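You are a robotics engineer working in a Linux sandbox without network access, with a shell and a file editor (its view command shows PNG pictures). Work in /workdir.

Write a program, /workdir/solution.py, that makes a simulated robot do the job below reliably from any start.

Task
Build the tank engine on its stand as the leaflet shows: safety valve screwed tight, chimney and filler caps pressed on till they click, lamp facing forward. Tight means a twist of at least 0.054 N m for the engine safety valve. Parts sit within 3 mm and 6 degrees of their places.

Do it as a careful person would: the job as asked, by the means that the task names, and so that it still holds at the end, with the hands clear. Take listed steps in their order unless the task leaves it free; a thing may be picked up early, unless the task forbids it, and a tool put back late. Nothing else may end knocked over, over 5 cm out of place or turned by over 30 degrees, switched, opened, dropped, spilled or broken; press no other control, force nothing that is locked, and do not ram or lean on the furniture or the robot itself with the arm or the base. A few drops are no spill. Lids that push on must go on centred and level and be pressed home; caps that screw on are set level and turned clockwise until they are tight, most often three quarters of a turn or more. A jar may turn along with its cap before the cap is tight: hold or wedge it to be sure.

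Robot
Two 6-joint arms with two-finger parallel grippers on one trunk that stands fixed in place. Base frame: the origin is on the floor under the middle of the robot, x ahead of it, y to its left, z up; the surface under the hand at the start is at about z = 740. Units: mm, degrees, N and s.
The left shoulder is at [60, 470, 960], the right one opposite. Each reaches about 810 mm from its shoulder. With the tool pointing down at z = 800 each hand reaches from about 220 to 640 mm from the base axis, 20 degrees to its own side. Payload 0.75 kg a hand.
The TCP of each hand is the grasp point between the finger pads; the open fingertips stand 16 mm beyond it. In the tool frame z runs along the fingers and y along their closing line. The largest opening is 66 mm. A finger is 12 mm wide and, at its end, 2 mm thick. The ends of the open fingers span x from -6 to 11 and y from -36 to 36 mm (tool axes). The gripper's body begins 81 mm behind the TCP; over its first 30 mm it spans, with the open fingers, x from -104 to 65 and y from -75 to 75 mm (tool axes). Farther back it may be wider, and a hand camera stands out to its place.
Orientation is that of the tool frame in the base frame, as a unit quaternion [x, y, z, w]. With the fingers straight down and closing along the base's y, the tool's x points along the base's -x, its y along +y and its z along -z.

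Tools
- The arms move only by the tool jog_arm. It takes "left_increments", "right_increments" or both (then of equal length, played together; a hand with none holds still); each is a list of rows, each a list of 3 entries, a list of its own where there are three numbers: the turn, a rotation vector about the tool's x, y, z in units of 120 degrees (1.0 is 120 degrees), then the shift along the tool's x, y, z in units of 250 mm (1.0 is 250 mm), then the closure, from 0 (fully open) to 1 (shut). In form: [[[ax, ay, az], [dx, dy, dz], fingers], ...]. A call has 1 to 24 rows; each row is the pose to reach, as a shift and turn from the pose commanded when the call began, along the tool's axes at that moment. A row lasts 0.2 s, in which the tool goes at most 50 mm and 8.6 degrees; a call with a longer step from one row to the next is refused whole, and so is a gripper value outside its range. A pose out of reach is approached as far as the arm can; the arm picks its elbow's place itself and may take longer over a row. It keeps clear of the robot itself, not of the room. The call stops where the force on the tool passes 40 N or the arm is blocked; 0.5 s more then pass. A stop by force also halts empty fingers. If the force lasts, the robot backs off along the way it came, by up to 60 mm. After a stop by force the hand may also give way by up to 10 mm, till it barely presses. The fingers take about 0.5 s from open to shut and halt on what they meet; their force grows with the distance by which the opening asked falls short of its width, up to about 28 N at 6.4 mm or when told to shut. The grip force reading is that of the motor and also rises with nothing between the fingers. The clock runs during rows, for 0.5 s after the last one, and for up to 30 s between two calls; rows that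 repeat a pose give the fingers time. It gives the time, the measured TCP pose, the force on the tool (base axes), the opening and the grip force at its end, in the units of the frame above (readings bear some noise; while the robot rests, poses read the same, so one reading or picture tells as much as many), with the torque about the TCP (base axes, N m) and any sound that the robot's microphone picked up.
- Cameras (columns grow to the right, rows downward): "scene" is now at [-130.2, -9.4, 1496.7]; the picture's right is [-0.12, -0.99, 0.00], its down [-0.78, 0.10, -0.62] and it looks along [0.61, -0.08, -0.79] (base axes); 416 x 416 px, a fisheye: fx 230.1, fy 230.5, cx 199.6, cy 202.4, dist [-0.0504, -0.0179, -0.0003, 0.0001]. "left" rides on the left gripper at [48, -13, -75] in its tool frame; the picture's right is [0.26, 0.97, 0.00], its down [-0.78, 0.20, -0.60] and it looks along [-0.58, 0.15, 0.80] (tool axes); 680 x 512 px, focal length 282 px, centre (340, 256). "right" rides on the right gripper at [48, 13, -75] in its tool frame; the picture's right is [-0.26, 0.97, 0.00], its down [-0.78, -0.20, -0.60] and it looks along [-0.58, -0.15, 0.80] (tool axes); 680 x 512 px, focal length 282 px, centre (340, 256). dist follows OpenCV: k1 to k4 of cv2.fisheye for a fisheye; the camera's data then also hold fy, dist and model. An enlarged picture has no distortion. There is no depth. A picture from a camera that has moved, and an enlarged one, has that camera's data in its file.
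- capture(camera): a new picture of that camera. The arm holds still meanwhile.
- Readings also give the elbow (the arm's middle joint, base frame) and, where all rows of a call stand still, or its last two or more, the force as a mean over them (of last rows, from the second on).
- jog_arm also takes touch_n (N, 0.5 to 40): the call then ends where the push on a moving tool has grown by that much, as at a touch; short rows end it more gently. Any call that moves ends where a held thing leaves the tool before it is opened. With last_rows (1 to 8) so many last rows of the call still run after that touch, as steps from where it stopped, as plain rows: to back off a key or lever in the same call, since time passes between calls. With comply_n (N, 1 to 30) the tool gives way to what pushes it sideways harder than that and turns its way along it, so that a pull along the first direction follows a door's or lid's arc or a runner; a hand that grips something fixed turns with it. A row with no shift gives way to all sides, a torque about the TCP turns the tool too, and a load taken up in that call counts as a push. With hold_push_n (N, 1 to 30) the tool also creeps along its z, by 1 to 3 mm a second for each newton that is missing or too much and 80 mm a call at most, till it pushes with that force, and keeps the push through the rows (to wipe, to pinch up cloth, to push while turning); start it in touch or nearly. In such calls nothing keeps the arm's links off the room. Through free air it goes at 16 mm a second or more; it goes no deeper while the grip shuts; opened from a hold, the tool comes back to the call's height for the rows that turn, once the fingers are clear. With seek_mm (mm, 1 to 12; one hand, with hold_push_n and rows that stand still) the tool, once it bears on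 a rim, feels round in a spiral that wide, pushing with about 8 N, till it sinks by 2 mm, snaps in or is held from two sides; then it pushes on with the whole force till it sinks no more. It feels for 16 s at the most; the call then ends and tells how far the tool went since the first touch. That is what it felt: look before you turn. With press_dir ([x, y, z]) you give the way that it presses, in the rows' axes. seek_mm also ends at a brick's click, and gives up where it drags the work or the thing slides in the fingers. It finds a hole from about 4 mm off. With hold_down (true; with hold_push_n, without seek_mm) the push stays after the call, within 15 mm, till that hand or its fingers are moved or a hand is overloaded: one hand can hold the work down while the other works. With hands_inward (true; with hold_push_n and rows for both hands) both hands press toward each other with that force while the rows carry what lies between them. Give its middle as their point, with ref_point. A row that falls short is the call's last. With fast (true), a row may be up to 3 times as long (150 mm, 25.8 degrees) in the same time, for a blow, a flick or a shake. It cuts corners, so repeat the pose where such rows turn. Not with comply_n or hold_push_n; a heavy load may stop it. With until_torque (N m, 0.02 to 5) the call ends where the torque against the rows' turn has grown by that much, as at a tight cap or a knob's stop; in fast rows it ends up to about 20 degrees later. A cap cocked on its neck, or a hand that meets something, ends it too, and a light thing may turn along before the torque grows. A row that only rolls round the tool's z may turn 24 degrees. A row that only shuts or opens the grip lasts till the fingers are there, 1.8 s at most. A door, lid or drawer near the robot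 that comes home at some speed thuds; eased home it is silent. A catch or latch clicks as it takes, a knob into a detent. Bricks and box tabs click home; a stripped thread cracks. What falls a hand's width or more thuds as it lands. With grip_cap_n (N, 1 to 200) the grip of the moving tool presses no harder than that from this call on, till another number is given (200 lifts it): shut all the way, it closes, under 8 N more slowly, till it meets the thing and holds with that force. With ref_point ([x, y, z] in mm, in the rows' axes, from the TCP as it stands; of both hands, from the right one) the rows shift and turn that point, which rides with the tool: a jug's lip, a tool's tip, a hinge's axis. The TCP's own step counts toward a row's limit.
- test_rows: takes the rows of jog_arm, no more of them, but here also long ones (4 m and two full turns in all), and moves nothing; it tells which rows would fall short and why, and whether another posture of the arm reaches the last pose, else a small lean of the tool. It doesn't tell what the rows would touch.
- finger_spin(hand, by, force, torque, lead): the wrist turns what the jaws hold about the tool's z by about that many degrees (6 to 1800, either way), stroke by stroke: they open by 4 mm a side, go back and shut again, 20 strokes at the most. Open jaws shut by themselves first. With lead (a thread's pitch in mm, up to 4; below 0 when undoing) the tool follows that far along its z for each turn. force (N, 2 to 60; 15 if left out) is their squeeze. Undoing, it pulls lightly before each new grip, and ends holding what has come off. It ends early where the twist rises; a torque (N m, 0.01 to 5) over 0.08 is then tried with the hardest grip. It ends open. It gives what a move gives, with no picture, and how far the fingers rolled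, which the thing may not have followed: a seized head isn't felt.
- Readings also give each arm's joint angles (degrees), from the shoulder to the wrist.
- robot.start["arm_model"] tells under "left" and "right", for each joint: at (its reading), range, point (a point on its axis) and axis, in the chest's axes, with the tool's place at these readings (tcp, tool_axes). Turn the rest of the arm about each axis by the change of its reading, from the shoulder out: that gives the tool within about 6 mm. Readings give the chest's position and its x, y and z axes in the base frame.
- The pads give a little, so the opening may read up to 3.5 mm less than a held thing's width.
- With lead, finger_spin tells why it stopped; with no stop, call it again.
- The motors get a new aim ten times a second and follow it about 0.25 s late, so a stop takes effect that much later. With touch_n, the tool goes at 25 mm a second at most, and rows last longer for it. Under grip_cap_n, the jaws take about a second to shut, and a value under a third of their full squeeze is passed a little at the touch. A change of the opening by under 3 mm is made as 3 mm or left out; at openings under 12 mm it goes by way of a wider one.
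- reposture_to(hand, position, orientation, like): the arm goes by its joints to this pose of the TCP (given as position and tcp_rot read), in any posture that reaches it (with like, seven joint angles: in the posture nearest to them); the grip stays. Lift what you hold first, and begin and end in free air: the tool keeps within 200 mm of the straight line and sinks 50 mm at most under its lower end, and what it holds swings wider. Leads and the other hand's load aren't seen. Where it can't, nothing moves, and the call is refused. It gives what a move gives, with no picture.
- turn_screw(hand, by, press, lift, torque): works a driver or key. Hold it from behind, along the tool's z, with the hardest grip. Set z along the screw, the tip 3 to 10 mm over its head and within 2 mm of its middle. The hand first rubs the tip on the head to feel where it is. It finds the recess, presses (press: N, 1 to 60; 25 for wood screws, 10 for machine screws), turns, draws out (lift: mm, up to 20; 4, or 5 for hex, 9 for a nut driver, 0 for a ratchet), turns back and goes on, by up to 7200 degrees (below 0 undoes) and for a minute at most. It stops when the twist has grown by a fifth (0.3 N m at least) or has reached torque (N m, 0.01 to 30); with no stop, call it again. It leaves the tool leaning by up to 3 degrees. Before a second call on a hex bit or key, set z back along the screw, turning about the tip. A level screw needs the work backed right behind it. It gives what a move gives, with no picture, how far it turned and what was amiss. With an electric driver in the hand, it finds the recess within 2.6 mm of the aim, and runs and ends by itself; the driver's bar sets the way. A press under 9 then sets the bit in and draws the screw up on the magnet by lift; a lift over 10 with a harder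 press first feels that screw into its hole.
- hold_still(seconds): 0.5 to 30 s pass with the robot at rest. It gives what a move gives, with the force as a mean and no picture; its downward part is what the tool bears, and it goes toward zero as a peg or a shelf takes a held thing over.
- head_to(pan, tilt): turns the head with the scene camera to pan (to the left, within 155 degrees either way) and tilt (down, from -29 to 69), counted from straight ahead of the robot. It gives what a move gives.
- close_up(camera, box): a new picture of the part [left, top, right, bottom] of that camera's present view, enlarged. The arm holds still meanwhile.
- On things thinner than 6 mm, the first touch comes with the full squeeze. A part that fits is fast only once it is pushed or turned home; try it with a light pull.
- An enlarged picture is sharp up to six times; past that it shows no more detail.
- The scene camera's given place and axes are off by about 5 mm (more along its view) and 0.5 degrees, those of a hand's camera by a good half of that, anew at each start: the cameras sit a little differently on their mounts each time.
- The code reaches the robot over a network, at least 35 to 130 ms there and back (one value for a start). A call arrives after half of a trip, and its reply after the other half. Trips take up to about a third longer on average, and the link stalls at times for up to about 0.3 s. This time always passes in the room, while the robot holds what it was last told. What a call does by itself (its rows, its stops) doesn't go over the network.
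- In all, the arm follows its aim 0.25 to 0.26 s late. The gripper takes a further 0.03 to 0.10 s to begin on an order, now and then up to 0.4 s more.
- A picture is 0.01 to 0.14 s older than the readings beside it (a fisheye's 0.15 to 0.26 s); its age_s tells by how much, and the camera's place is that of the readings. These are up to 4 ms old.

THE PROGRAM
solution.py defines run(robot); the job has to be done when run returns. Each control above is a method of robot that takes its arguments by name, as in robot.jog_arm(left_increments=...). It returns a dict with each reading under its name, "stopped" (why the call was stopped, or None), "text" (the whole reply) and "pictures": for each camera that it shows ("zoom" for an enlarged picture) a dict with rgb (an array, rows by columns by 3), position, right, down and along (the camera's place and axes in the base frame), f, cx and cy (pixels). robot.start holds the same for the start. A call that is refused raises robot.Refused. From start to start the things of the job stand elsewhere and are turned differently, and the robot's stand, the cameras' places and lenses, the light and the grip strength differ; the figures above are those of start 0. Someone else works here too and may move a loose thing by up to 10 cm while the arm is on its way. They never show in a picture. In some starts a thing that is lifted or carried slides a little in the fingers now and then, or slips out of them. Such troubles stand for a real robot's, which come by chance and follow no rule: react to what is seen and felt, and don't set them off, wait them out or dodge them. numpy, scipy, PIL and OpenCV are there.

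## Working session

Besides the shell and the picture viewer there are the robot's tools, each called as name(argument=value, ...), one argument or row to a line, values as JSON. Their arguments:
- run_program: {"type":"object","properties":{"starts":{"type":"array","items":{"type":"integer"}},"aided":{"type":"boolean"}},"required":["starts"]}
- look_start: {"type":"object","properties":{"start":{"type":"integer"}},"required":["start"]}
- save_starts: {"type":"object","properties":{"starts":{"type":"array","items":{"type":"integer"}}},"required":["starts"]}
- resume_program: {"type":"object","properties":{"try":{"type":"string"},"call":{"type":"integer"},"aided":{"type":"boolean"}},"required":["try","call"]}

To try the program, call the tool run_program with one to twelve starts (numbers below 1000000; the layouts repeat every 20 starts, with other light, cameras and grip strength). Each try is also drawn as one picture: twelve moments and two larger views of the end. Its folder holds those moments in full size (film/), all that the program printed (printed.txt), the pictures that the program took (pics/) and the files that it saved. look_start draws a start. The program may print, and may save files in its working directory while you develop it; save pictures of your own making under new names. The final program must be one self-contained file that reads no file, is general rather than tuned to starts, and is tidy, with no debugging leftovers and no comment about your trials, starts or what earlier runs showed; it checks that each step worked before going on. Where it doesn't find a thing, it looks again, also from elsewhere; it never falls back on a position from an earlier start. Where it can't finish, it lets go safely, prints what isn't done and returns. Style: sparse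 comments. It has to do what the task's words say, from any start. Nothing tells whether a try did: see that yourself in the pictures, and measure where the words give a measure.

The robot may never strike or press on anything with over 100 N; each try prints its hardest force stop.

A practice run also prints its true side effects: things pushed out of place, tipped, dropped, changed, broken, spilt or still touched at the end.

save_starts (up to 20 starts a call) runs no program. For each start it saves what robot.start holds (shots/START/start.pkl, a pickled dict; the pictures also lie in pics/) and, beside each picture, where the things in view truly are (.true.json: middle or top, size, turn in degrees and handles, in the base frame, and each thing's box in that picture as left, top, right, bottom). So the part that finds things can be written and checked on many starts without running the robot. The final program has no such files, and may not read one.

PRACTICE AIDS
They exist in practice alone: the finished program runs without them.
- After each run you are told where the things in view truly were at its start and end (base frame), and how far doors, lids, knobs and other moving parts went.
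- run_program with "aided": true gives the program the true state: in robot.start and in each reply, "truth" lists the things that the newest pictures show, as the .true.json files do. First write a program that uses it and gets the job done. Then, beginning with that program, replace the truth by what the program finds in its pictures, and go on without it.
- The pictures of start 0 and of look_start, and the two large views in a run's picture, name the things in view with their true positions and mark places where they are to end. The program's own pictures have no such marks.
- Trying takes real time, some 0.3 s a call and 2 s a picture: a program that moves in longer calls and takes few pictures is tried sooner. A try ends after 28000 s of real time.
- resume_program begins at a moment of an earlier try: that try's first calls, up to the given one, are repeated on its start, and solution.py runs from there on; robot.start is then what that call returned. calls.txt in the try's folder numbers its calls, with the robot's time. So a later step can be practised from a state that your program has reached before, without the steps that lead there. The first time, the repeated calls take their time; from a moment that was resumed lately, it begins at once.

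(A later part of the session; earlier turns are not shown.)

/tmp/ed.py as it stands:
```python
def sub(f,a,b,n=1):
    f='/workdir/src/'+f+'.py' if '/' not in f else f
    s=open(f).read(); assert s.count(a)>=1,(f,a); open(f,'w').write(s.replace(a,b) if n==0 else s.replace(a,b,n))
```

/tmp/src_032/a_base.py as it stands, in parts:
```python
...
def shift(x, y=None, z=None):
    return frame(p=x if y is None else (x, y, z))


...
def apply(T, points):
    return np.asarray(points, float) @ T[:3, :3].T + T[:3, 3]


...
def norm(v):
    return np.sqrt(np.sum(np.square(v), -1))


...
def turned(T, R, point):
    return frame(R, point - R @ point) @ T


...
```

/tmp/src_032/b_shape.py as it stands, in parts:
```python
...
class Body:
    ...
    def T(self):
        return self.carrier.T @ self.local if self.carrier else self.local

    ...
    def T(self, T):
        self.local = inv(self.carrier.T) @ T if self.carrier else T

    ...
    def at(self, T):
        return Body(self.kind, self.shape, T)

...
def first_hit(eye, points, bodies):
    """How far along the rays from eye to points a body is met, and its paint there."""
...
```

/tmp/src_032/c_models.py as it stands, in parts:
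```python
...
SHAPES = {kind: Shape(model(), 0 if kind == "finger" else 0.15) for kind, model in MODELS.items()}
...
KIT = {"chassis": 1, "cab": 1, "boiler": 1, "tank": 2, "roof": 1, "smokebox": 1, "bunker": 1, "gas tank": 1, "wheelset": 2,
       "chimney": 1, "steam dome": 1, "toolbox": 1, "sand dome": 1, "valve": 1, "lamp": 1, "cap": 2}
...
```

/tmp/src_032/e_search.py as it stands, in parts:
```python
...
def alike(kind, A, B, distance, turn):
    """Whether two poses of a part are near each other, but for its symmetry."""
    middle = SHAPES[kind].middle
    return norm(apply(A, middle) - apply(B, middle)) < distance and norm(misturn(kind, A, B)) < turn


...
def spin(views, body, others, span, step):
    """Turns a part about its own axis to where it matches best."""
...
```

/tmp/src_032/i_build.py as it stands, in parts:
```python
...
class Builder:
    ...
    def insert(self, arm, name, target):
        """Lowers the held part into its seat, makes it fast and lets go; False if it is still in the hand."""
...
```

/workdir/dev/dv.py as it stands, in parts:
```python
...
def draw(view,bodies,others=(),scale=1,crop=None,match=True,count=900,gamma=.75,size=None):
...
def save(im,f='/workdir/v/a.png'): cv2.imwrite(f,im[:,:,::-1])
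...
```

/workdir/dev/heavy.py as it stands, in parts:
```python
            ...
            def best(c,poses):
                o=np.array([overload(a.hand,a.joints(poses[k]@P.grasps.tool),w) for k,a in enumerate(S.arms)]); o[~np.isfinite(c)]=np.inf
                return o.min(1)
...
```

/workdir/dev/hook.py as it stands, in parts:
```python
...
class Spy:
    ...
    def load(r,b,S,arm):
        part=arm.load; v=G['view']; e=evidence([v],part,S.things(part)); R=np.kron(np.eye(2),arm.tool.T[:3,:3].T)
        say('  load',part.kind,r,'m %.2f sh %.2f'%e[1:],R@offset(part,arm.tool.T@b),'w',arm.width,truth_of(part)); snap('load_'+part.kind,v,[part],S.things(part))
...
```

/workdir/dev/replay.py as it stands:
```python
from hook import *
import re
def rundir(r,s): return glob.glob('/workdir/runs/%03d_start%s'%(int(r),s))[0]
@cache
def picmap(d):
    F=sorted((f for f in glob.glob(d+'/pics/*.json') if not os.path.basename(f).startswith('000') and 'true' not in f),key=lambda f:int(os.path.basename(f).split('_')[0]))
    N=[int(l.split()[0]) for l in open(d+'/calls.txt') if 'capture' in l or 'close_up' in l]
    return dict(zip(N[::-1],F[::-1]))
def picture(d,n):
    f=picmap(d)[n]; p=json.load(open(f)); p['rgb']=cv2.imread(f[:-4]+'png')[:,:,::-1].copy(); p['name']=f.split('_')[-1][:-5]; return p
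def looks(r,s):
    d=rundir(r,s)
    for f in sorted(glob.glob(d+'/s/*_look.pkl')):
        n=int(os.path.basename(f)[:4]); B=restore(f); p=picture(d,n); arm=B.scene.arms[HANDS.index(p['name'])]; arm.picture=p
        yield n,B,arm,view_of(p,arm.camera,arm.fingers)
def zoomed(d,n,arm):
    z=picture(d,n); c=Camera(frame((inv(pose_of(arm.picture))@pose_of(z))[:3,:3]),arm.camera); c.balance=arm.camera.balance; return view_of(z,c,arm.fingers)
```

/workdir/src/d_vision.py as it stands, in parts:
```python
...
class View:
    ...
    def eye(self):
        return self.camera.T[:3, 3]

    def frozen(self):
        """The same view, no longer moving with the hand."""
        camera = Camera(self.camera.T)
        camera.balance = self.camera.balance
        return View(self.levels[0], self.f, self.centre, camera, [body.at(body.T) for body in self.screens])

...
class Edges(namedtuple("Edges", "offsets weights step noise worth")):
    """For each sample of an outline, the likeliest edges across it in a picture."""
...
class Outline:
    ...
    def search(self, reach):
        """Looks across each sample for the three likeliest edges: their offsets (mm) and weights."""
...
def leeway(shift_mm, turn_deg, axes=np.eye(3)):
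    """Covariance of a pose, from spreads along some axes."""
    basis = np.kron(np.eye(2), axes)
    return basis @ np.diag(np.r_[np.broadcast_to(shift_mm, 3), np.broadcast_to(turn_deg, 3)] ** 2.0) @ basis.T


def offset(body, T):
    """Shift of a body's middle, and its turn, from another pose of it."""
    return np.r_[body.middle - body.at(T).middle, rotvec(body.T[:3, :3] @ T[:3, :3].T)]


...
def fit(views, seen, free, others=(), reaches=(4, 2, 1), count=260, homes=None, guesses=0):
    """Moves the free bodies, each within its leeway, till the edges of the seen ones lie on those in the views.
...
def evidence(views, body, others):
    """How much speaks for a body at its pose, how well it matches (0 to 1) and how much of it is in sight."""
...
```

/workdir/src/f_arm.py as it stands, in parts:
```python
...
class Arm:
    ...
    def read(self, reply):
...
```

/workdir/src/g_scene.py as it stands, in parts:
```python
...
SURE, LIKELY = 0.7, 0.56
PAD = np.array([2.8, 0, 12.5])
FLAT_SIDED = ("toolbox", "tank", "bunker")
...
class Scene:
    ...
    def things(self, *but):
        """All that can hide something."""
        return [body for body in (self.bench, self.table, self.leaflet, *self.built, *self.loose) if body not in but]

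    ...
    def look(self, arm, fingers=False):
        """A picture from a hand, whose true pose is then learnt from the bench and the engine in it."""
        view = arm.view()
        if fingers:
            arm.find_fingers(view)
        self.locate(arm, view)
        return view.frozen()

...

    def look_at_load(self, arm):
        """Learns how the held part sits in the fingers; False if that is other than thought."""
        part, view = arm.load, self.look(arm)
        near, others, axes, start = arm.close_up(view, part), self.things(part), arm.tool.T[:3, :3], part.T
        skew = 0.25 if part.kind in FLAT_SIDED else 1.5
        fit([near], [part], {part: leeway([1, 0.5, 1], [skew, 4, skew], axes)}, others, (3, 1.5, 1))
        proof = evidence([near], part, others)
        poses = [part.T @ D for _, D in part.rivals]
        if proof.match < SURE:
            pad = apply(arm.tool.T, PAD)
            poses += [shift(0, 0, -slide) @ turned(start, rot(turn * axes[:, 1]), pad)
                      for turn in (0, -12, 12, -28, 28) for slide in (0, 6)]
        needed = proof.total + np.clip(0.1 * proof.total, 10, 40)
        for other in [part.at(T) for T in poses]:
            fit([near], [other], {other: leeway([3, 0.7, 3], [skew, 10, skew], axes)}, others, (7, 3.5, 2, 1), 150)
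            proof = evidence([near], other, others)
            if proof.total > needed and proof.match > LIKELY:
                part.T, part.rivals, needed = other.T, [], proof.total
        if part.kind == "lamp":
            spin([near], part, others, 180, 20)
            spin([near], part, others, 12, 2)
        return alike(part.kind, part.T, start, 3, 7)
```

```bash
cd /workdir && python3 - <<'E'
import sys; sys.path.insert(0,'/tmp')
from ed import sub
sub('d_vision','''    """A pinhole picture, the camera that took it and what else stood in its way."""
''','''    """A pinhole picture, the camera that took it, what else stood in its way, and a backdrop whose edges are to be ignored."""
''')
sub('d_vision','''        self.camera, self.screens = camera, list(screens)
''','''        self.camera, self.screens, self.backdrop = camera, list(screens), []
''')
sub('d_vision','''        self.edges = Edges((best[1] - 11 + np.clip(fine, -1, 1)) * step[:, None], weight[best], step,
                           np.hypot(0.1, np.maximum(0.4 * pixel, 0.3 * step)),
''','''        offsets, weight = (best[1] - 11 + np.clip(fine, -1, 1)) * step[:, None], weight[best]
        if view.backdrop:
            beside = self.points[:, None] + self.across[:, None] * np.add.outer([-0.6, 0.6], offsets)[..., None]
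            weight *= np.where(np.equal(*first_hit(view.eye, beside.reshape(-1, 3), view.backdrop)[1].reshape(2, n, 3)), 1, 0.1)
        self.edges = Edges(offsets, weight, step, np.hypot(0.1, np.maximum(0.4 * pixel, 0.3 * step)),
''')
E
cat > /tmp/lt.py <<'E'
import sys; sys.path.insert(0,'/workdir/dev')
from replay import *
import g_scene
def redo(d,n,B,arm,view,back):
    S=B.scene; part=arm.load
    class R:
        def close_up(s,**k): return {'pictures':{'zoom':picture(d,n+1)}}
    arm.robot=R(); S.look=lambda a: view.frozen()
    cu=arm.close_up
    got={}
    def close(v,b):
        got['v']=z=cu(v,b); z.backdrop=S.things(part) if back else []; return z
    arm.close_up=close
    start=part.T; r=S.look_at_load(arm); v=got['v']; v.backdrop=[]; e=evidence([v],part,S.things(part))
    del arm.close_up
    o=np.kron(np.eye(2),arm.tool.T[:3,:3].T)@offset(part,start); part.T=start
    return r,e.match,o
for s in sys.argv[2:]:
    d=rundir(sys.argv[1],s); L={int(l.split()[0]):l for l in open(d+'/trace.txt') if '   load ' in l}
    for n,B,arm,view in looks(sys.argv[1],s):
        if arm.load and (n+1 in L or n in L):
            t=time.time()
            try: a=redo(d,n,B,arm,view,0); t1=time.time(); b=redo(d,n,B,arm,view,1)
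            except KeyError: continue
            l=L.get(n+1) or L[n]
            print(s,n,arm.load.kind,'%.2f %.2f'%(a[1],b[1]),a[2].round(1),b[2].round(1),'DIFF' if norm((a[2]-b[2])[:3])>.7 else '','%.1f %.1f'%(t1-t,time.time()-t1),l.split('truth-me')[-1].strip()[:22] if 'truth' in l else '',flush=True)
E
(python3 /tmp/lt.py 32 29 26 35 > /tmp/lt1.txt 2>&1 &  python3 /tmp/lt.py 32 36 38 20 > /tmp/lt2.txt 2>&1; wait); grep -c . /tmp/lt?.txt; grep -h "DIFF\|Error" /tmp/lt?.txt; head -8 /tmp/lt1.txt; cat /tmp/lt?.txt | awk '{k=$3; m=$4; if(m+0==0){k=$3$4; m=$5}; if(!(k in a)||m<a[k])a[k]=m} END{for(k in a)print k,a[k]}'
```

```text
/tmp/lt1.txt:163
/tmp/lt2.txt:170
29 665 bunker 0.71 0.56 [3.6 0.1 0.7 0.  0.2 0. ] [ 1.1  1.4 -5.  -0.7  1.3  0. ] DIFF 0.2 0.2 [-1.9, -2.3, -3.5] t3 
29 668 bunker 0.69 0.67 [ 1.7 -0.   0.7  0.   0.1  0. ] [-3.4 -0.1 -0.8  0.   0.9  0.1] DIFF 0.2 0.2 [-4.6, -2.1, -3.2] t3 
29 685 bunker 0.71 0.58 [ 2.1  0.   0.7  0.  -0.2  0.1] [ 1.4  1.1 -4.1  0.   0.3  0.3] DIFF 0.0 0.2 [-6.4, -2.6, -2.9] t3 
26 290 tank 0.77 0.70 [-0.2  0.  -0.  -0.2  0.2 -0.1] [-4.   1.1  2.3 -0.7 -0.1 -0.3] DIFF 0.0 0.3 [-6.5, 5.7, 2.0] t2 y-
26 730 gas tank 0.67 0.77 [-0.5 -0.2  0.5 -0.3  0.3  0.4] [ 0.6  0.2 -2.5  0.2 -0.   0.2] DIFF 0.2 0.0 [-7.2, 5.8, 3.1] t1 y-
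35 700 bunker 0.69 0.67 [ 0.2  0.  -0.3  0.2  0.7  0.2] [-0.6 -0.8  1.5  1.6 -1.2 -0.1] DIFF 0.2 0.2 [-1.3, -7.6, -3.3] t0 
20 290 tank 0.82 0.81 [-0.1  0.1 -0.5  0.5  0.8  0.4] [ 0.2 -0.5  1.1  1.2 -2.4 -0.3] DIFF 0.0 0.0 [9.2, 2.1, -1.0] t3 y-
20 519 valve 0.69 0.65 [-5.1 -0.7  7.5  1.6  5.3  1.4] [-4.  -1.2  5.6  2.1  5.5  1.9] DIFF 0.2 0.2 [7.1, 4.1, 0.5] t89 y-
20 522 valve 0.60 0.55 [-0.6  0.8 -1.8 -2.5 -5.6 -2.6] [-0.6 -0.2 -0.1  1.3 -2.3  0.3] DIFF 0.2 0.2 [8.7, 2.1, -1.3] t96 y
20 892 roof 0.82 0.81 [ 0.2  0.3 -0.6 -0.4  1.  -0.2] [ 0.   0.   0.2  0.3  0.8 -0.1] DIFF 0.0 0.0 [7.6, 2.2, -1.8] t2 y9
29 84 chimney 0.76 0.76 [ 0.1  0.2 -0.1  0.2  0.6  0.3] [ 0.1  0.2 -0.1  0.2  0.6  0.3]  0.0 0.0 [1.6, -3.2, 0.0] t87 y
29 87 chimney 0.74 0.74 [ 0.1 -0.  -0.1 -0.2  0.   0. ] [ 0.1 -0.  -0.1 -0.4 -0.   0.1]  0.0 0.0 [2.5, -1.4, 0.2] t91 y
29 106 cap 0.83 0.83 [-0.4  0.1 -0.   0.8  0.2  0.6] [-0.4  0.1 -0.   0.8  0.2  0.6]  0.0 0.0 [1.6, -3.3, 0.6] t1 y7
29 109 cap 0.71 0.71 [-0.1 -0.  -0.1  0.3 -0.1  0.4] [-0.1 -0.  -0.1  0.3 -0.1  0.4]  0.0 0.0 [1.7, -0.1, 0.8] t1 y-
29 125 wheelset 0.75 0.76 [-0.6 -0.2 -0.8  0.   1.4  0.6] [-0.6 -0.2 -0.8 -0.   1.4  0.6]  0.0 0.0 [5.0, -2.1, 0.5] t11 y
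29 128 wheelset 0.73 0.74 [-0.1  0.3 -0.2  0.2 -0.  -0.3] [-0.2  0.3 -0.1  0.4 -0.1 -0.3]  0.0 0.2 [2.4, -3.2, -0.2] t47 
29 146 wheelset 0.69 0.69 [-0.1 -0.1 -0.2  0.3 -0.2  0.3] [-0.1 -0.1 -0.2  0.3 -0.2  0.3]  0.2 0.2 [3.5, -1.8, 0.0] t56 y
29 149 wheelset 0.69 0.69 [-0.   0.2  0.   0.3  0.1 -0.1] [ 0.   0.2  0.   0.4  0.1 -0.1]  0.2 0.2 [3.2, -1.3, -0.0] t48 
cab 0.69
gastank 0.54
toolbox 0.66
wheelset 0.68
sanddome 0.73
cap 0.31
chimney 0.64
tank 0.69
bunker 0.64
roof 0.69
lamp 0.68
valve 0.44
smokebox 0.72
chassis 0.78
steamdome 0.68
boiler 0.66
```

```bash
cd /workdir && python3 - <<'E'
import sys; sys.path.insert(0,'/tmp')
from ed import sub
s=open('src/g_scene.py').read()
i=s.index('    def look_at_load(self, arm):')
s=s[:i]+'''    def look_at_load(self, arm):
        """Learns how the held part sits in the fingers; False if that is other than thought, or can't be made out."""
        part, view = arm.load, self.look(arm)
        near, others, axes, start = arm.close_up(view, part), self.things(part), arm.tool.T[:3, :3], part.T
        skew, pad = 0.25 if part.kind in FLAT_SIDED else 1.5, apply(arm.tool.T, PAD)
        near.backdrop = others
        fit([near], [part], {part: leeway([1, 0.5, 1], [skew, 4, skew], axes)}, others, (3, 1.5, 1))
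        near.backdrop = []
        proof = evidence([near], part, others)
        turns = (0, -12, 12, -28, 28, -45, 45, -65, 65, -90, 90)[:0 if proof.match > SURE else 5 if proof.match > 0.4 else None]
        poses = [part.T @ D for _, D in part.rivals]
        poses += [shift(0, 0, -slide) @ turned(start, rot(turn * axes[:, 1]), pad) for turn in turns for slide in (0, 6)]
        needed, match = proof.total + np.clip(0.1 * proof.total, 10, 40), proof.match
        for other in [part.at(T) for T in poses]:
            fit([near], [other], {other: leeway([3, 0.7, 3], [skew, 10, skew], axes)}, others, (7, 3.5, 2, 1), 150)
            proof = evidence([near], other, others)
            if proof.total > needed and proof.match > LIKELY:
                part.T, part.rivals, needed, match = other.T, [], proof.total, proof.match
        if part.kind == "lamp":
            spin([near], part, others, 180, 20)
            spin([near], part, others, 12, 2)
        return alike(part.kind, part.T, start, 3, 7) and (match > 0.4 or part.shape.radius < 25)
'''
open('src/g_scene.py','w').write(s)
s=open('/tmp/lt.py').read()
s=s.replace("got['v']=z=cu(v,b); z.backdrop=S.things(part) if back else []; return z","""got['v']=z=cu(v,b)
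        if not back: z.__class__=type('V',(View,),{'backdrop':property(lambda s:[],lambda s,v:None)})
        return z""")
open('/tmp/lt.py','w').write(s)
E
python3 -c "
import sys; sys.path.insert(0,'src')
from c_models import *
print({k:round(SHAPES[k].radius) for k in KIT})"
(python3 /tmp/lt.py 32 29 26 35 39 30 32 > /tmp/lt1.txt 2>&1 &  python3 /tmp/lt.py 32 36 38 20 23 24 27 > /tmp/lt2.txt 2>&1; wait); grep -c . /tmp/lt?.txt; grep -h "DIFF\|Error" /tmp/lt?.txt; cat /tmp/lt?.txt | awk '{m=$5; if($4+0==0){m=$6}; if(m<0.5)print}' | cut -c1-150
```

```text
{'chassis': 129, 'cab': 65, 'boiler': 68, 'tank': 56, 'roof': 55, 'smokebox': 45, 'bunker': 37, 'gas tank': 27, 'wheelset': 34, 'chimney': 27, 'steam dome': 19, 'toolbox': 20, 'sand dome': 16, 'valve': 16, 'lamp': 15, 'cap': 10}
/tmp/lt1.txt:336
/tmp/lt2.txt:324
29 685 bunker 0.71 0.67 [ 2.1  0.   0.7  0.  -0.2  0.1] [-0.6  0.  -0.2  0.   0.2  0.2] DIFF 0.0 0.2 [-6.4, -2.6, -2.9] t3 
26 730 gas tank 0.67 0.77 [-0.5 -0.2  0.5 -0.3  0.3  0.4] [ 0.6  0.2 -2.5  0.2 -0.   0.2] DIFF 0.2 0.0 [-7.2, 5.8, 3.1] t1 y-
35 700 bunker 0.69 0.67 [ 0.2  0.  -0.3  0.2  0.7  0.2] [-0.6 -0.8  1.5  1.6 -1.2 -0.1] DIFF 0.2 0.2 [-1.3, -7.6, -3.3] t0 
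32 254 tank 0.78 0.77 [ 0.4 -0.2 -0.6 -0.3 -1.1  0.3] [-0.7  0.3  0.8 -0.1  1.2 -0.1] DIFF 0.0 0.0 [-9.3, 0.3, -0.4] t1 y
20 290 tank 0.82 0.81 [-0.1  0.1 -0.5  0.5  0.8  0.4] [ 0.2 -0.5  1.1  1.2 -2.4 -0.3] DIFF 0.0 0.0 [9.2, 2.1, -1.0] t3 y-
20 519 valve 0.69 0.65 [-5.1 -0.7  7.5  1.6  5.3  1.4] [-4.  -1.2  5.6  2.1  5.5  1.9] DIFF 0.2 0.2 [7.1, 4.1, 0.5] t89 y-
20 892 roof 0.82 0.81 [ 0.2  0.3 -0.6 -0.4  1.  -0.2] [ 0.   0.   0.2  0.3  0.8 -0.1] DIFF 0.0 0.0 [7.6, 2.2, -1.8] t2 y9
24 297 tank 0.78 0.79 [ 0.3  0.  -0.6  0.4 -0.4  0.3] [-1.2 -0.5  1.7 -0.7 -0.4 -0.5] DIFF 0.0 0.0 [-3.2, 2.8, 0.2] t2 y-
24 849 bunker 0.66 0.67 [-0.1  0.   0.  -0.1 -1.  -0.1] [-0.4 -0.2  1.2 -0.7 -1.  -0.5] DIFF 0.2 0.2 [-4.3, 4.0, -4.2] t2 y
24 879 gas tank 0.69 0.65 [-0.1  0.2  0.7  0.2 -0.6 -0.1] [-0.3  0.1  1.6  0.1 -0.6  0.1] DIFF 0.2 0.2 [-4.1, 2.4, -1.8] t0 y
27 575 bunker 0.73 0.75 [ 0.1  0.2 -1.3  0.6 -0.5  0.1] [ 0.4  0.1 -0.5  0.5  0.9  0.1] DIFF 0.0 0.2 [-9.8, -4.8, -3.2] t3 
27 600 bunker 0.72 0.72 [ 0.3  0.5 -0.7  0.1  0.2 -0.1] [-0.3  0.1  0.7  0.2 -1.6 -0.5] DIFF 0.0 0.0 [-9.7, -5.0, -3.9] t2 
29 927 cap 0.47 0.47 [-0.2  0.2 -0.2 -0.1 -0.3  0. ] [-0.2  0.2 -0.2 -0.1 -0.3  0. ]  0.1 0.2 [-0.8, -3.0, 1.6] t0 y
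29 931 cap 0.34 0.34 [ 0.1  0.1 -0.4 -0.  -0.2  0. ] [ 0.2  0.1 -0.4 -0.  -0.1  0. ]  0.4 0.4 
26 132 valve 0.48 0.48 [ 0.3 -0.1 -0.3  1.2 -2.   0.7] [ 0.3 -0.1 -0.2  1.3 -1.9  0.6]  0.2 0.2 [-7.1, 6.5, 2.7] t88 y
26 826 cap 0.48 0.48 [ 0.1 -0.  -0.1  0.1 -0.1  0.1] [ 0.1 -0.  -0.1  0.1 -0.1  0.1]  0.2 0.2 [-7.7, 6.5, 1.5] t0 y1
35 407 valve 0.45 0.45 [-0.2  0.  -0.8 -0.1  3.5  0.9] [-0.2  0.  -0.8 -0.1  3.5  0.9]  0.2 0.2 [0.6, -8.7, 1.1] t90 y
35 900 cap 0.47 0.47 [ 0.   0.  -0.1 -0.2  0.1 -0.2] [-0.   0.  -0.1 -0.2  0.1 -0.1]  0.2 0.2 
39 820 cap 0.48 0.48 [ 0.8  0.2 -3.2  0.8 -5.4 -0.3] [ 0.8  0.2 -3.2  0.8 -5.4 -0.3]  0.2 0.2 
39 846 cap 0.42 0.42 [ 0.   0.1  0.1 -0.2  0.1 -0.2] [ 0.   0.1  0.1 -0.2  0.1 -0.2]  0.2 0.2 
36 433 valve 0.44 0.44 [-0.1 -0.  -0.3 -0.8  0.6 -0.4] [-0.1 -0.  -0.3 -0.8  0.6 -0.4]  0.2 0.2 [-2.4, 3.0, 0.7] t90 y
36 437 valve 0.45 0.45 [-0.2  0.   0.2 -0.5 -0.1  0.1] [-0.2  0.   0.2 -0.5 -0.1  0.1]  0.2 0.2 [-4.5, 2.7, 1.2] t93 y
38 992 cap 0.45 0.45 [ 0.7  0.2 -2.3  1.1 -5.5  0.1] [ 0.7  0.2 -2.3  1.2 -5.4  0. ]  0.2 0.2 [-1.9, -7.4, -2.4] t0 
38 995 cap 0.31 0.31 [-1.2 -0.2  2.3 -1.1  5.7  0. ] [-1.2 -0.2  2.3 -1.1  5.7  0. ]  0.4 0.4 [0.8, -7.0, -0.1] t5 y
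24 562 valve 0.43 0.41 [-0.2 -0.1 -1.1 -2.3 -0.  -0.5] [-0.1  0.3 -1.   1.8  1.5 -1.2]  0.2 0.2 [-4.1, 3.7, -0.2] t90 
```

```bash
cd /workdir && grep -h "^29 66[158] " /tmp/lt1.txt; cat > /tmp/l2.py <<'E'
import sys; sys.path.insert(0,'/workdir/dev')
from replay import *
d=rundir(32,29)
for n,B,arm,view in looks(32,29):
    if n in(661,665):
        S=B.scene; part=arm.load; z=zoomed(d,n+1,arm).frozen(); others=S.things(part); start=part.T; axes=arm.tool.T[:3,:3]
        for dx in (-4,-2,-1,0,1,2,3,4,6):
            b=part.at(shift(dx*axes[:,0])@start); print(n,dx,np.array(evidence([z],b,others)))
        for back in(0,1):
            z.backdrop=others if back else []
            b=part.at(start); fit([z],[b],{b:leeway([1,.5,1],[.25,4,.25],axes)},others,(3,1.5,1)); z.backdrop=[]
            print(back,np.kron(np.eye(2),axes.T)@offset(b,start),np.array(evidence([z],b,others)))
        save(draw(z,[part.at(start),S.built[2]],others),'/workdir/v/a.png')
E
python3 /tmp/l2.py; sed -n 1,71p src/d_vision.py
```

```text
29 661 bunker 0.74 0.74 [-1.7 -0.2  0.6  1.7  0.1  0.7] [-1.7 -0.2  0.6  1.7  0.1  0.7]  0.0 0.0 [1.7, -0.6, -2.5] t16 
29 665 bunker 0.71 0.71 [3.6 0.1 0.7 0.  0.2 0. ] [3.6 0.1 0.7 0.  0.2 0. ]  0.2 0.2 [-1.9, -2.3, -3.5] t3 
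29 668 bunker 0.69 0.69 [ 1.7 -0.   0.7  0.   0.1  0. ] [ 1.7 -0.   0.7  0.   0.1  0. ]  0.1 0.2 [-4.6, -2.1, -3.2] t3 
661 -4 [91.44  0.53  1.  ]
661 -2 [85.79  0.49  1.  ]
661 -1 [76.12  0.43  1.  ]
661 0 [63.19  0.39  1.  ]
661 1 [64.52  0.4   1.  ]
661 2 [53.83  0.4   1.  ]
661 3 [55.04  0.38  1.  ]
661 4 [38.43  0.37  1.  ]
661 6 [37.36  0.36  1.  ]
0 [-1.71 -0.15  0.56  1.67  0.13  0.66] [190.13   0.74   1.  ]
1 [-1.71 -0.15  0.56  1.67  0.13  0.66] [190.13   0.74   1.  ]
665 -4 [45.5   0.59  1.  ]
665 -2 [70.09  0.63  1.  ]
665 -1 [84.76  0.64  1.  ]
665 0 [110.4    0.68   1.  ]
665 1 [101.61   0.68   1.  ]
665 2 [97.    0.68  1.  ]
665 3 [94.63  0.66  1.  ]
665 4 [90.76  0.66  1.  ]
665 6 [45.81  0.56  1.  ]
0 [ 0.11  0.   -0.34  0.17  0.63  0.12] [78.51  0.68  1.  ]
1 [ 1.14  1.43 -4.99 -0.7   1.33  0.01] [16.67  0.56  1.  ]
from c_models import *


# ---------------------------------------------------------------- pictures

TONE_AXES = np.array([[0.3, 0.5, 0.2], [1.5, -1.5, 0], [0.75, 0.75, -1.5]], np.float32)
BOARD_RGB, TABLE_RGB = np.float32([150, 156, 138]), np.float32([208, 178, 127])
# Each paint is a mixture of Gaussians in tone: weight, mean and the lower triangle of the covariance's root.
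PAINTS = {
    WOOD: [(0.88, 5.25, 0.21, 0.54, 0.13, -0.01, 0.04, -0.02, 0.03, 0.05),
           (0.12, 4.59, 0.3, 0.69, 0.22, 0, 0.04, 0.01, 0.05, 0.07)],
    BOARD: [(0.97, 5.1, -0.05, 0.14, 0.13, 0, 0.02, 0, 0, 0.03),
            (0.03, 4.36, -0.04, 0.15, 0.35, -0.01, 0.04, 0.01, 0.01, 0.04)],
    SLATE: [(1, 4.98, -0.03, -0.02, 0.21, 0.01, 0.03, 0, 0.01, 0.04)],
    PAPER: [(1, 5.4, 0.03, 0.08, 0.18, 0, 0.04, 0, 0.02, 0.05)],
    YELLOW: [(1, 4.88, 0.34, 1.78, 0.24, -0.04, 0.04, 0.02, 0.04, 0.2)],
    GREEN: [(0.67, 4.46, -0.76, 0.19, 0.27, 0.03, 0.19, -0.03, 0, 0.05),
            (0.33, 4.18, -0.51, 0.36, 0.25, 0.05, 0.19, 0.07, 0.07, 0.09)],
    BLACK: [(0.58, 4.34, 0.02, 0.05, 0.32, 0, 0.03, -0.01, 0, 0.04),
            (0.27, 3.82, 0.01, 0.13, 0.29, 0.03, 0.07, 0.02, 0.03, 0.06),
            (0.15, 3.94, 0.16, 0.34, 0.24, 0.03, 0.07, 0.05, 0.1, 0.07)],
    RED: [(0.88, 4.06, 1.27, 0.85, 0.15, 0.03, 0.28, 0.02, 0.14, 0.05),
          (0.12, 4.51, 0.97, 0.71, 0.41, -0.21, 0.3, -0.23, 0.16, 0.06)],
    BLUE: [(1, 4.47, -0.61, -0.96, 0.19, -0.02, 0.13, 0, 0.11, 0.05)],
    BRASS: [(0.65, 4.93, 0.26, 1.14, 0.17, 0.01, 0.05, -0.04, 0.03, 0.07),
            (0.19, 5.36, 0.13, 0.68, 0.19, -0.06, 0.05, -0.22, 0.15, 0.12),
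            (0.16, 4.73, 0.43, 1.45, 0.17, 0, 0.06, 0.02, 0.08, 0.08)],
    COPPER: [(0.76, 4.85, 0.57, 0.89, 0.24, -0.08, 0.09, -0.12, 0.08, 0.07),
             (0.24, 4.38, 0.52, 0.98, 0.23, -0.03, 0.16, 0, 0.03, 0.13)],
    STEEL: [(0.73, 5.03, 0, 0.05, 0.35, 0.01, 0.03, 0, 0.03, 0.06),
            (0.27, 4.87, 0.06, 0.26, 0.15, 0.03, 0.1, 0.04, 0.14, 0.06)],
    WHITE: [(0.89, 5.19, 0.04, 0.16, 0.25, -0.01, 0.03, -0.04, 0.01, 0.04),
            (0.11, 4.97, 0.09, 0.26, 0.16, 0.01, 0.04, 0, 0.04, 0.04)],
    CREAM: [(1, 5.41, 0.05, 0.17, 0.11, 0, 0.03, -0.01, 0.01, 0.04)],
    SPOKES: [(0.78, 4.06, 1.12, 0.76, 0.25, -0.05, 0.23, -0.02, 0.13, 0.06),
             (0.22, 3.79, 0.63, 0.51, 0.2, 0.01, 0.36, 0.01, 0.22, 0.08)],
}


def tone(rgb):
    """Log brightness and two opponent colours."""
    return np.log(rgb + np.float32(16)) @ TONE_AXES.T


def paint_table():
    """For each paint and each of 64^3 colours, how well they agree, from 0 to 1."""
    tones = tone(np.indices((64, 64, 64), np.float32).reshape(3, -1).T * 4 + 2)
    density = np.zeros((len(PAINTS), len(tones)), np.float32)
    for paint, mixture in PAINTS.items():
        for weight, *numbers in mixture:
            root = np.zeros((3, 3))
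            root[np.tril_indices(3)] = numbers[3:]
            far = np.sum(((tones - numbers[:3]) @ np.linalg.inv(root).T) ** 2, 1)
            density[paint] += weight / np.linalg.det(root) * (1 + far / 12) ** -7.5
    density /= density + 0.08 * density.max(0) + 1
    coal, dim = density[[BLACK, GREEN]].max(0), np.interp(tones[:, 0], [4.4, 5], [0.8, 0.25])
    return np.vstack([density, coal, dim], dtype=np.float32)


PAINT_TABLE = paint_table()


def shade(rgb):
    r, g, b = np.moveaxis(np.minimum(rgb, 255).astype(np.int32) >> 2, -1, 0)
    return r << 12 | g << 6 | b


def paint_chance(rgb, paint):
    return np.where(paint < 0, 0.5, PAINT_TABLE[paint, shade(rgb)])
```

View /workdir/v/a.png

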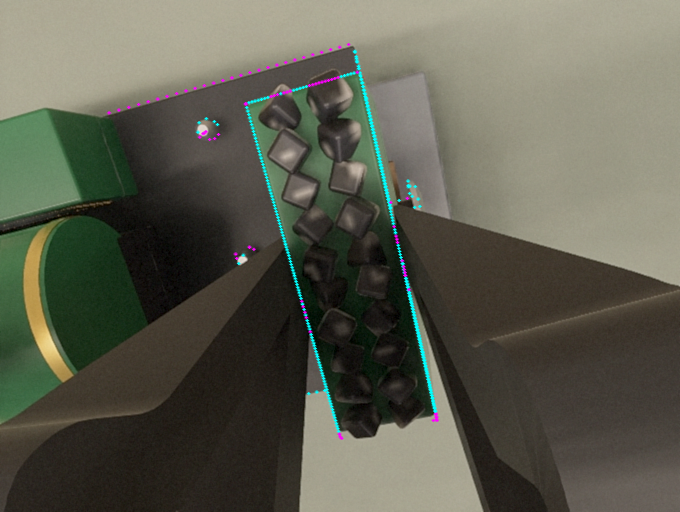

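```bash
cd /workdir && cp /tmp/src_032/d_vision.py /tmp/d_old.py; python3 - <<'E'
import sys; sys.path.insert(0,'/tmp')
from ed import sub
sub('d_vision','''    """A pinhole picture, the camera that took it, what else stood in its way, and a backdrop whose edges are to be ignored."""
''','''    """A pinhole picture, the camera that took it and what else stood in its way."""
''')
sub('d_vision','''        self.camera, self.screens, self.backdrop = camera, list(screens), []
''','''        self.camera, self.screens = camera, list(screens)
''')
sub('d_vision','''        offsets, weight = (best[1] - 11 + np.clip(fine, -1, 1)) * step[:, None], weight[best]
        if view.backdrop:
            beside = self.points[:, None] + self.across[:, None] * np.add.outer([-0.6, 0.6], offsets)[..., None]
            weight *= np.where(np.equal(*first_hit(view.eye, beside.reshape(-1, 3), view.backdrop)[1].reshape(2, n, 3)), 1, 0.1)
        self.edges = Edges(offsets, weight, step, np.hypot(0.1, np.maximum(0.4 * pixel, 0.3 * step)),
''','''        self.edges = Edges((best[1] - 11 + np.clip(fine, -1, 1)) * step[:, None], weight[best], step,
                           np.hypot(0.1, np.maximum(0.4 * pixel, 0.3 * step)),
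''')
s=open('src/g_scene.py').read()
i=s.index('    def look_at_load(self, arm):')
s=s[:i]+'''    def look_at_load(self, arm):
        """Learns how the held part sits in the fingers; False if that is other than thought, or can't be made out."""
        part, view = arm.load, self.look(arm)
        near, others, axes, start = arm.close_up(view, part), self.things(part), arm.tool.T[:3, :3], part.T
        skew, pad = 0.25 if part.kind in FLAT_SIDED else 1.5, apply(arm.tool.T, PAD)
        fit([near], [part], {part: leeway([1, 0.5, 1], [skew, 4, skew], axes)}, others, (3, 1.5, 1))
        total, match, _ = np.max([evidence([near], part.at(T), others) for T in (start, part.T)], 0)
        turns = (0, -12, 12, -28, 28, -45, 45, -65, 65, -90, 90)[:0 if match > SURE else 5 if match > 0.4 else None]
        tries = [(part.T @ D, 0) for _, D in part.rivals]
        tries += [(shift(0, 0, -slide) @ turned(start, rot(turn * axes[:, 1]), pad), match + 0.05) for turn in turns for slide in (0, 6)]
        total += np.clip(0.1 * total, 10, 40)
        for T, needed in tries:
            other = part.at(T)
            fit([near], [other], {other: leeway([3, 0.7, 3], [skew, 10, skew], axes)}, others, (7, 3.5, 2, 1), 150)
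            proof = evidence([near], other, others)
            if proof.total > total and proof.match > max(needed, LIKELY):
                part.T, part.rivals, total, match = other.T, [], proof.total, proof.match
        if part.kind == "lamp":
            spin([near], part, others, 180, 20)
            spin([near], part, others, 12, 2)
        return alike(part.kind, part.T, start, 3, 7) and (match > 0.4 or part.shape.radius < 25)
'''
open('src/g_scene.py','w').write(s)
open('/tmp/lt.py','w').write('''import sys; sys.path.insert(0,'/workdir/dev')
from replay import *
def redo(d,n,B,arm,view):
    S=B.scene; part=arm.load
    class R:
        def close_up(s,**k): return {'pictures':{'zoom':picture(d,n+1)}}
    arm.robot=R(); S.look=lambda a: view.frozen()
    cu=arm.close_up; got={}
    def close(v,b):
        got['v']=z=cu(v,b); return z
    arm.close_up=close
    start=part.T; r=S.look_at_load(arm); e=evidence([got['v']],part,S.things(part))
    return r,e.match,np.kron(np.eye(2),arm.tool.T[:3,:3].T)@offset(part,start)
for s in sys.argv[2:]:
    d=rundir(sys.argv[1],s); L={int(l.split()[0]):l for l in open(d+'/trace.txt') if '   load ' in l}
    for n,B,arm,view in looks(sys.argv[1],s):
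        if arm.load and (n+1 in L or n in L):
            try: a=redo(d,n,B,arm,view)
            except KeyError: continue
            l=L.get(n+1) or L[n]; m=re.search(r'(True|False) m (\\S+) sh \\S+ (\\[.*?\\])',l); o=np.array(eval(m[3]))
            if norm((a[2]-o)[:3])>.7 or str(a[0])!=m[1] or not a[0]: print(s,n,arm.load.kind,'OLD',m[1],m[2],o,'NEW',a[0],'%.2f'%a[1],a[2].round(1),l.split('truth-me')[-1].strip()[:22] if 'truth' in l else '',flush=True)
''')
E
(python3 /tmp/lt.py 32 29 26 35 39 30 32 > /tmp/lt1.txt 2>&1 &  python3 /tmp/lt.py 32 36 38 20 23 24 27 > /tmp/lt2.txt 2>&1; wait); cat /tmp/lt?.txt | tr -s ' ' | cut -c1-170
```

```text
29 665 bunker OLD False 0.71 [3.6 0.1 0.7 0. 0.2 0. ] NEW True 0.68 [ 0.1 0. -0.3 0.2 0.6 0.1] [-1.9, -2.3, -3.5] t3 
29 703 bunker OLD False 0.74 [-7.5 0. -2.7 -0.1 0.1 0.2] NEW False 0.74 [-7.5 0. -2.7 -0.1 0.1 0.2] [0.5, -2.4, -3.3] t2 y
26 345 lamp OLD False 0.81 [ 0.1 -0.1 0.1 -2.9 -0. 8.1] NEW False 0.81 [ 0.1 -0.1 0.1 -2.9 -0. 8.1] [-6.5, 7.5, 0.5] t0 y7
26 496 boiler OLD False 0.81 [-1.5 0.2 1.9 -4.2 -6.5 -2.4] NEW False 0.81 [-1.5 0.2 1.9 -4.2 -6.5 -2.4] [-7.8, 5.7, 1.0] t8 y-
26 756 cab OLD False 0.70 [-1.8 -0.1 4.9 -0. -0. 0.1] NEW False 0.70 [-1.8 -0.1 4.9 -0. -0. 0.1] [-7.1, 6.4, 0.8] t1 y-
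39 320 lamp OLD False 0.83 [-0.6 0. 0. 1.5 0.2 -8.2] NEW False 0.83 [-0.6 0. 0. 1.5 0.2 -8.2] [0.4, 8.8, -0.7] t0 y6
39 755 cab OLD False 0.68 [-4. -0.1 3.6 -0.4 0.6 0.7] NEW False 0.68 [-4. -0.1 3.6 -0.4 0.6 0.7] [3.0, 11.3, -0.1] t90 
39 820 cap OLD False 0.48 [ 0.8 0.2 -3.2 0.8 -5.4 -0.3] NEW False 0.48 [ 0.8 0.2 -3.2 0.8 -5.4 -0.3] 
30 432 boiler OLD False 0.82 [ -5.9 0.1 4.8 -0.9 -11.2 -0.6] NEW False 0.82 [ -5.9 0.1 4.8 -0.9 -11.2 -0.6] [3.5, -2.5, -0.1] t12 
30 434 boiler OLD True 0.18 [ 0.7 -0.1 1.2 -1.3 2.9 -1. ] NEW False 0.74 [-53.1 -0.2 -9.1 2. -86. -10.2] [7.1, 36.8, -38.2] t82
30 439 boiler OLD True 0.16 [ 0.7 0. 2.2 0. 4.2 -2.5] NEW False 0.75 [-54.2 0.5 -13.5 1.3 -92.9 -9.5] [5.8, 43.5, -33.2] t89
30 444 boiler OLD True 0.16 [ 0.3 -0.5 -2.1 -0.2 -1. 0.4] NEW False 0.74 [-52.6 0.7 -14.7 -1.5 -93.7 -7.5] [7.2, 43.5, -29.9] t90
30 449 boiler OLD False 0.19 [ 2.2 -1.3 -2.4 1.4 2.3 -2.1] NEW False 0.76 [-53.2 1.4 -15.6 -1.1 -95.5 -7.5] [5.5, 44.3, -32.7] t92
30 451 boiler OLD False 0.17 [ 1.3 -0.8 -2.9 -0.9 1.8 -1.7] NEW False 0.75 [-54.9 2.2 -13.3 -3.4 -97.2 -7.3] [6.5, 44.4, -32.6] t94
30 453 boiler OLD True 0.22 [2. 1.2 0.2 0.5 2.7 1.7] NEW False 0.78 [ -57.2 3.2 -13.1 -4.3 -102.6 -6.3] [9.7, 49.5, -31.5] t99
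30 458 boiler OLD True 0.18 [ 1.4 -0.1 -2.2 -1.2 1.5 0.3] NEW False 0.77 [ -57.3 2. -13.5 -3.6 -103.4 -7.2] [7.9, 48.9, -29.8] t10
32 406 boiler OLD False 0.82 [ -5.3 0.1 4.6 -0.6 -10.3 -0.6] NEW False 0.82 [ -5.3 0.1 4.6 -0.6 -10.3 -0.6] [-8.5, 0.3, 0.5] t11 y
32 408 boiler OLD True 0.22 [-0. -1.1 -1.4 0.3 -1.5 0.2] NEW False 0.85 [-39.2 0.5 5.8 -2.1 -56.7 -10.2] [-9.2, 19.2, -35.5] t5
32 413 boiler OLD True 0.21 [-0.8 -1.3 0.7 1.3 2.2 -0.3] NEW False 0.83 [-40.7 1. 6.7 -1.3 -57.2 -10.9] [-10.6, 19.6, -35.4] t
32 418 boiler OLD True 0.22 [-1.2 -0.3 -1.9 1.4 -2.9 0.8] NEW False 0.77 [-44.5 -0.3 4.2 1.8 -65.3 1.9] [-11.1, 19.2, -35.2] t
32 423 boiler OLD False 0.24 [-3.2 -2. -1.9 3.4 -4.3 0.2] NEW False 0.77 [-43.6 0.9 5.8 0.3 -63.1 2.4] [-14.3, 14.1, -34.4] t
32 425 boiler OLD True 0.20 [-0.1 0.6 0.4 0.1 -0.6 0.6] NEW False 0.74 [-35.7 0. 9. 0.6 -53.6 1.4] [-14.8, 11.6, -34.4] t
32 430 boiler OLD False 0.73 [-33.5 0.4 9.2 -0.3 -50.6 0.9] NEW False 0.73 [-33.5 0.4 9.2 -0.3 -50.6 0.9] [-13.3, 1.2, -2.0] t55
32 433 boiler OLD False 0.78 [ -2.8 1.6 6.1 3.7 0.4 -14.3] NEW False 0.78 [ -2.8 1.6 6.1 3.7 0.4 -14.3] [-7.8, 2.7, -1.6] t90 
32 456 boiler OLD True 0.21 [ 2.4 -0.9 0.5 0.7 4. 1.5] NEW False 0.69 [-42. 0.3 -13.1 -0.6 -71.5 -0.4] [-10.1, 29.1, -36.4] t
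32 461 boiler OLD False 0.23 [ 0.5 -1.2 -3. 1.7 0. -2.8] NEW False 0.72 [-42.1 0.4 -10.7 -0.1 -70.1 2.7] [-11.7, 24.6, -35.8] t
32 464 boiler OLD False 0.62 [-21.1 1.7 6.5 -2.5 -38. -1.6] NEW False 0.85 [-38.9 0.3 -4.3 1.1 -60.6 -10.8] [-1.3, -9.0, 16.2] t14
32 466 boiler OLD False 0.83 [-17.5 0.3 -10.2 3.9 -22.6 -7.8] NEW False 0.83 [-17.5 0.3 -10.2 3.9 -22.6 -7.8] [-8.9, 0.5, -0.6] t112
32 488 boiler OLD False 0.22 [-0.4 -0.1 -3.6 1.1 -2.8 -0.5] NEW False 0.75 [-49.1 0.3 -12.3 3.4 -72.8 -11.1] [-8.3, 25.1, -42.6] t7
32 490 boiler OLD False 0.20 [ 2.3 -0.8 -1.8 1. 1.2 -0.1] NEW False 0.75 [-49. 0.4 -9.2 2.8 -70.7 -11.7] [-10.3, 22.3, -46.5] t
32 493 boiler OLD False 0.72 [-30.1 1.8 10.4 -2.9 -38. -5.5] NEW False 0.87 [-39.4 0.6 5.8 -0.1 -49.2 -10.7] [-4.3, -5.9, 7.0] t139
32 495 boiler OLD False 0.81 [ -9.7 -0.2 -4.7 2.6 -12. -4.4] NEW False 0.81 [ -9.7 -0.2 -4.7 2.6 -12. -4.4] [-9.0, 0.0, -0.2] t101
32 517 boiler OLD False 0.25 [-1.6 -1.9 2.4 2.9 -0.2 1.5] NEW False 0.71 [-40.5 -0.1 -12.7 0.2 -70.3 0.2] [-11.0, 28.1, -30.6] t
32 519 boiler OLD True 0.22 [-0.2 -0.7 0.5 0.7 -0.9 0.2] NEW False 0.72 [-38.1 0.6 -13.3 -1.2 -68.4 1.9] [-12.4, 27.6, -30.7] t
32 524 boiler OLD True 0.23 [-0.7 0.8 0.8 -0.4 -0.1 -0.1] NEW False 0.71 [-38.5 1.3 -15. -1.1 -68.8 -0.6] [-11.5, 29.2, -30.5] t
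36 652 bunker OLD False 0.82 [-0.7 -0.8 3.6 0.9 -0.6 0.3] NEW False 0.82 [-0.7 -0.8 3.6 0.9 -0.6 0.3] [-3.3, 3.1, -0.9] t2 y
38 389 tank OLD False 0.69 [-1.1 0.4 4.5 0.3 3.1 -1. ] NEW False 0.69 [-1.1 0.4 4.5 0.3 3.1 -1. ] [1.5, -7.5, 1.6] t1 y-
38 483 smokebox OLD False 0.75 [-3.8 0.1 5.1 -0.6 1.6 -0.7] NEW False 0.75 [-3.8 0.1 5.1 -0.6 1.6 -0.7] [-0.7, -6.3, -0.6] t2 
20 269 tank OLD False 0.86 [-1. 0. 5.6 -0. 0.4 -0.2] NEW False 0.86 [-1. 0. 5.6 -0. 0.4 -0.2] [8.0, 1.7, -0.7] t1 y1
20 369 lamp OLD False 0.72 [-1.3 -0. 3.3 1.4 0.3 -3.8] NEW False 0.72 [-1.3 -0. 3.3 1.4 0.3 -3.8] [8.6, 0.4, -2.7] t1 y-
20 519 valve OLD False 0.69 [-5.1 -0.7 7.5 1.6 5.3 1.4] NEW False 0.65 [-4.1 -1.2 5.5 1.8 5.1 2.1] [7.1, 4.1, 0.5] t89 y-
20 522 valve OLD True 0.60 [-0.6 0.8 -1.8 -2.5 -5.6 -2.6] NEW True 0.56 [-0.5 -0.1 0. 0.7 -1.8 0.3] [8.7, 2.1, -1.3] t96 y
20 771 bunker OLD False 0.84 [-2.7 -0.1 2.4 -0.2 2. 0.1] NEW False 0.84 [-2.7 -0.1 2.4 -0.2 2. 0.1] [8.7, 3.2, -3.0] t2 y-
23 118 wheelset OLD False 0.78 [ 1.8 0.1 6. 0.3 -0.1 -0.3] NEW False 0.78 [ 1.8 0.1 6. 0.3 -0.1 -0.3] [7.2, 3.4, -0.0] t33 y
23 366 lamp OLD False 0.67 [ 0.1 -0.2 0.4 -1.9 -0.2 7.2] NEW False 0.67 [ 0.1 -0.2 0.4 -1.9 -0.2 7.2] [8.4, 3.2, -0.1] t1 y-
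23 472 boiler OLD False 0.81 [-10. -1.7 1.4 2. -13.1 -2.5] NEW False 0.81 [-10. -1.7 1.4 2. -13.1 -2.5] [7.4, 4.0, 0.8] t12 y-
24 177 wheelset OLD False 0.67 [-2.9 0.1 -1.6 -0.7 3.6 -0.7] NEW False 0.67 [-2.9 0.1 -1.6 -0.7 3.6 -0.7] [-3.2, 2.3, -0.6] t16 
24 458 smokebox OLD False 0.80 [ 0.5 0.3 4. 1.4 -3.1 -3.8] NEW False 0.80 [ 0.5 0.3 4. 1.4 -3.1 -3.8] [-3.0, 2.2, -1.1] t110
27 440 boiler OLD False 0.84 [-4.7 0.1 4. -0.4 -9.5 -0.3] NEW False 0.84 [-4.7 0.1 4. -0.4 -9.5 -0.3] [-10.3, -4.1, 0.7] t9 
27 443 boiler OLD True 0.21 [ 0.7 0.3 -1.5 -0.6 -2.1 0.9] NEW False 0.83 [-50. -0.3 -0.1 0.6 -76.6 -12.1] [-9.8, 25.9, -40.4] t7
27 448 boiler OLD True 0.20 [ 2.1 -0.2 1. -0.4 1.8 -0.6] NEW False 0.71 [-54.2 -0.2 -2.4 0.7 -82.1 1.9] [-12.0, 32.4, -42.2] t
27 453 boiler OLD True 0.21 [ 0.9 -0.4 -1.6 -0.2 0.3 -1.3] NEW False 0.77 [-55.6 0.9 -3.4 0.5 -83.2 -9.8] [-11.7, 30.4, -43.6] t
27 458 boiler OLD True 0.20 [ 1.1 -0.2 -1. 0.3 0.1 -0.1] NEW False 0.77 [-55.9 1.3 -1.5 -0.4 -82.9 -8.7] [-11.1, 30.2, -44.6] t
27 466 boiler OLD False 0.80 [-14.2 0.7 -2. -4.6 -17.1 -7.9] NEW False 0.80 [-14.2 0.7 -2. -4.6 -17.1 -7.9] [-9.6, -5.0, 0.2] t19 
27 485 boiler OLD False 0.60 [-23.6 1.4 4.6 -1.8 -39.6 -2.3] NEW False 0.76 [-43.1 0.7 -7.6 -0.5 -65.5 -2.9] [-9.1, 12.2, -13.2] t6
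27 488 boiler OLD False 0.87 [-19.1 -0.4 -11.4 4.7 -25.2 -7.4] NEW False 0.87 [-19.1 -0.4 -11.4 4.7 -25.2 -7.4] [-10.5, -4.3, 0.3] t11
27 508 boiler OLD False 0.58 [-20.1 -0.2 1.4 -1. -37.1 2.8] NEW False 0.76 [-37.1 -0.2 -7.6 0.9 -60.2 -3.5] [-10.8, 10.6, -13.2] t
27 511 boiler OLD False 0.77 [-17.5 0.6 -9. 1.6 -23.7 -2.1] NEW False 0.77 [-17.5 0.6 -9. 1.6 -23.7 -2.1] [-9.3, -4.4, 1.0] t114
27 535 boiler OLD False 0.16 [ 1.9 -1.6 2. 2.1 2.2 0.5] NEW False 0.62 [-43.2 0.3 -15.2 1.5 -74.9 -5. ] [-12.2, 26.5, -36.6] t
27 537 boiler OLD True 0.17 [0.7 0.1 0.8 0.9 0.3 3.2] NEW False 0.61 [-45.2 1.3 -16.9 -2.7 -77.4 2.7] [-12.6, 30.7, -35.3] t
27 542 boiler OLD True 0.18 [-2. -0.9 1.3 3.1 -3.5 4.9] NEW False 0.61 [-47.7 0.7 -22. -0.6 -84.5 -0.9] [-15.5, 33.6, -34.9] t
```

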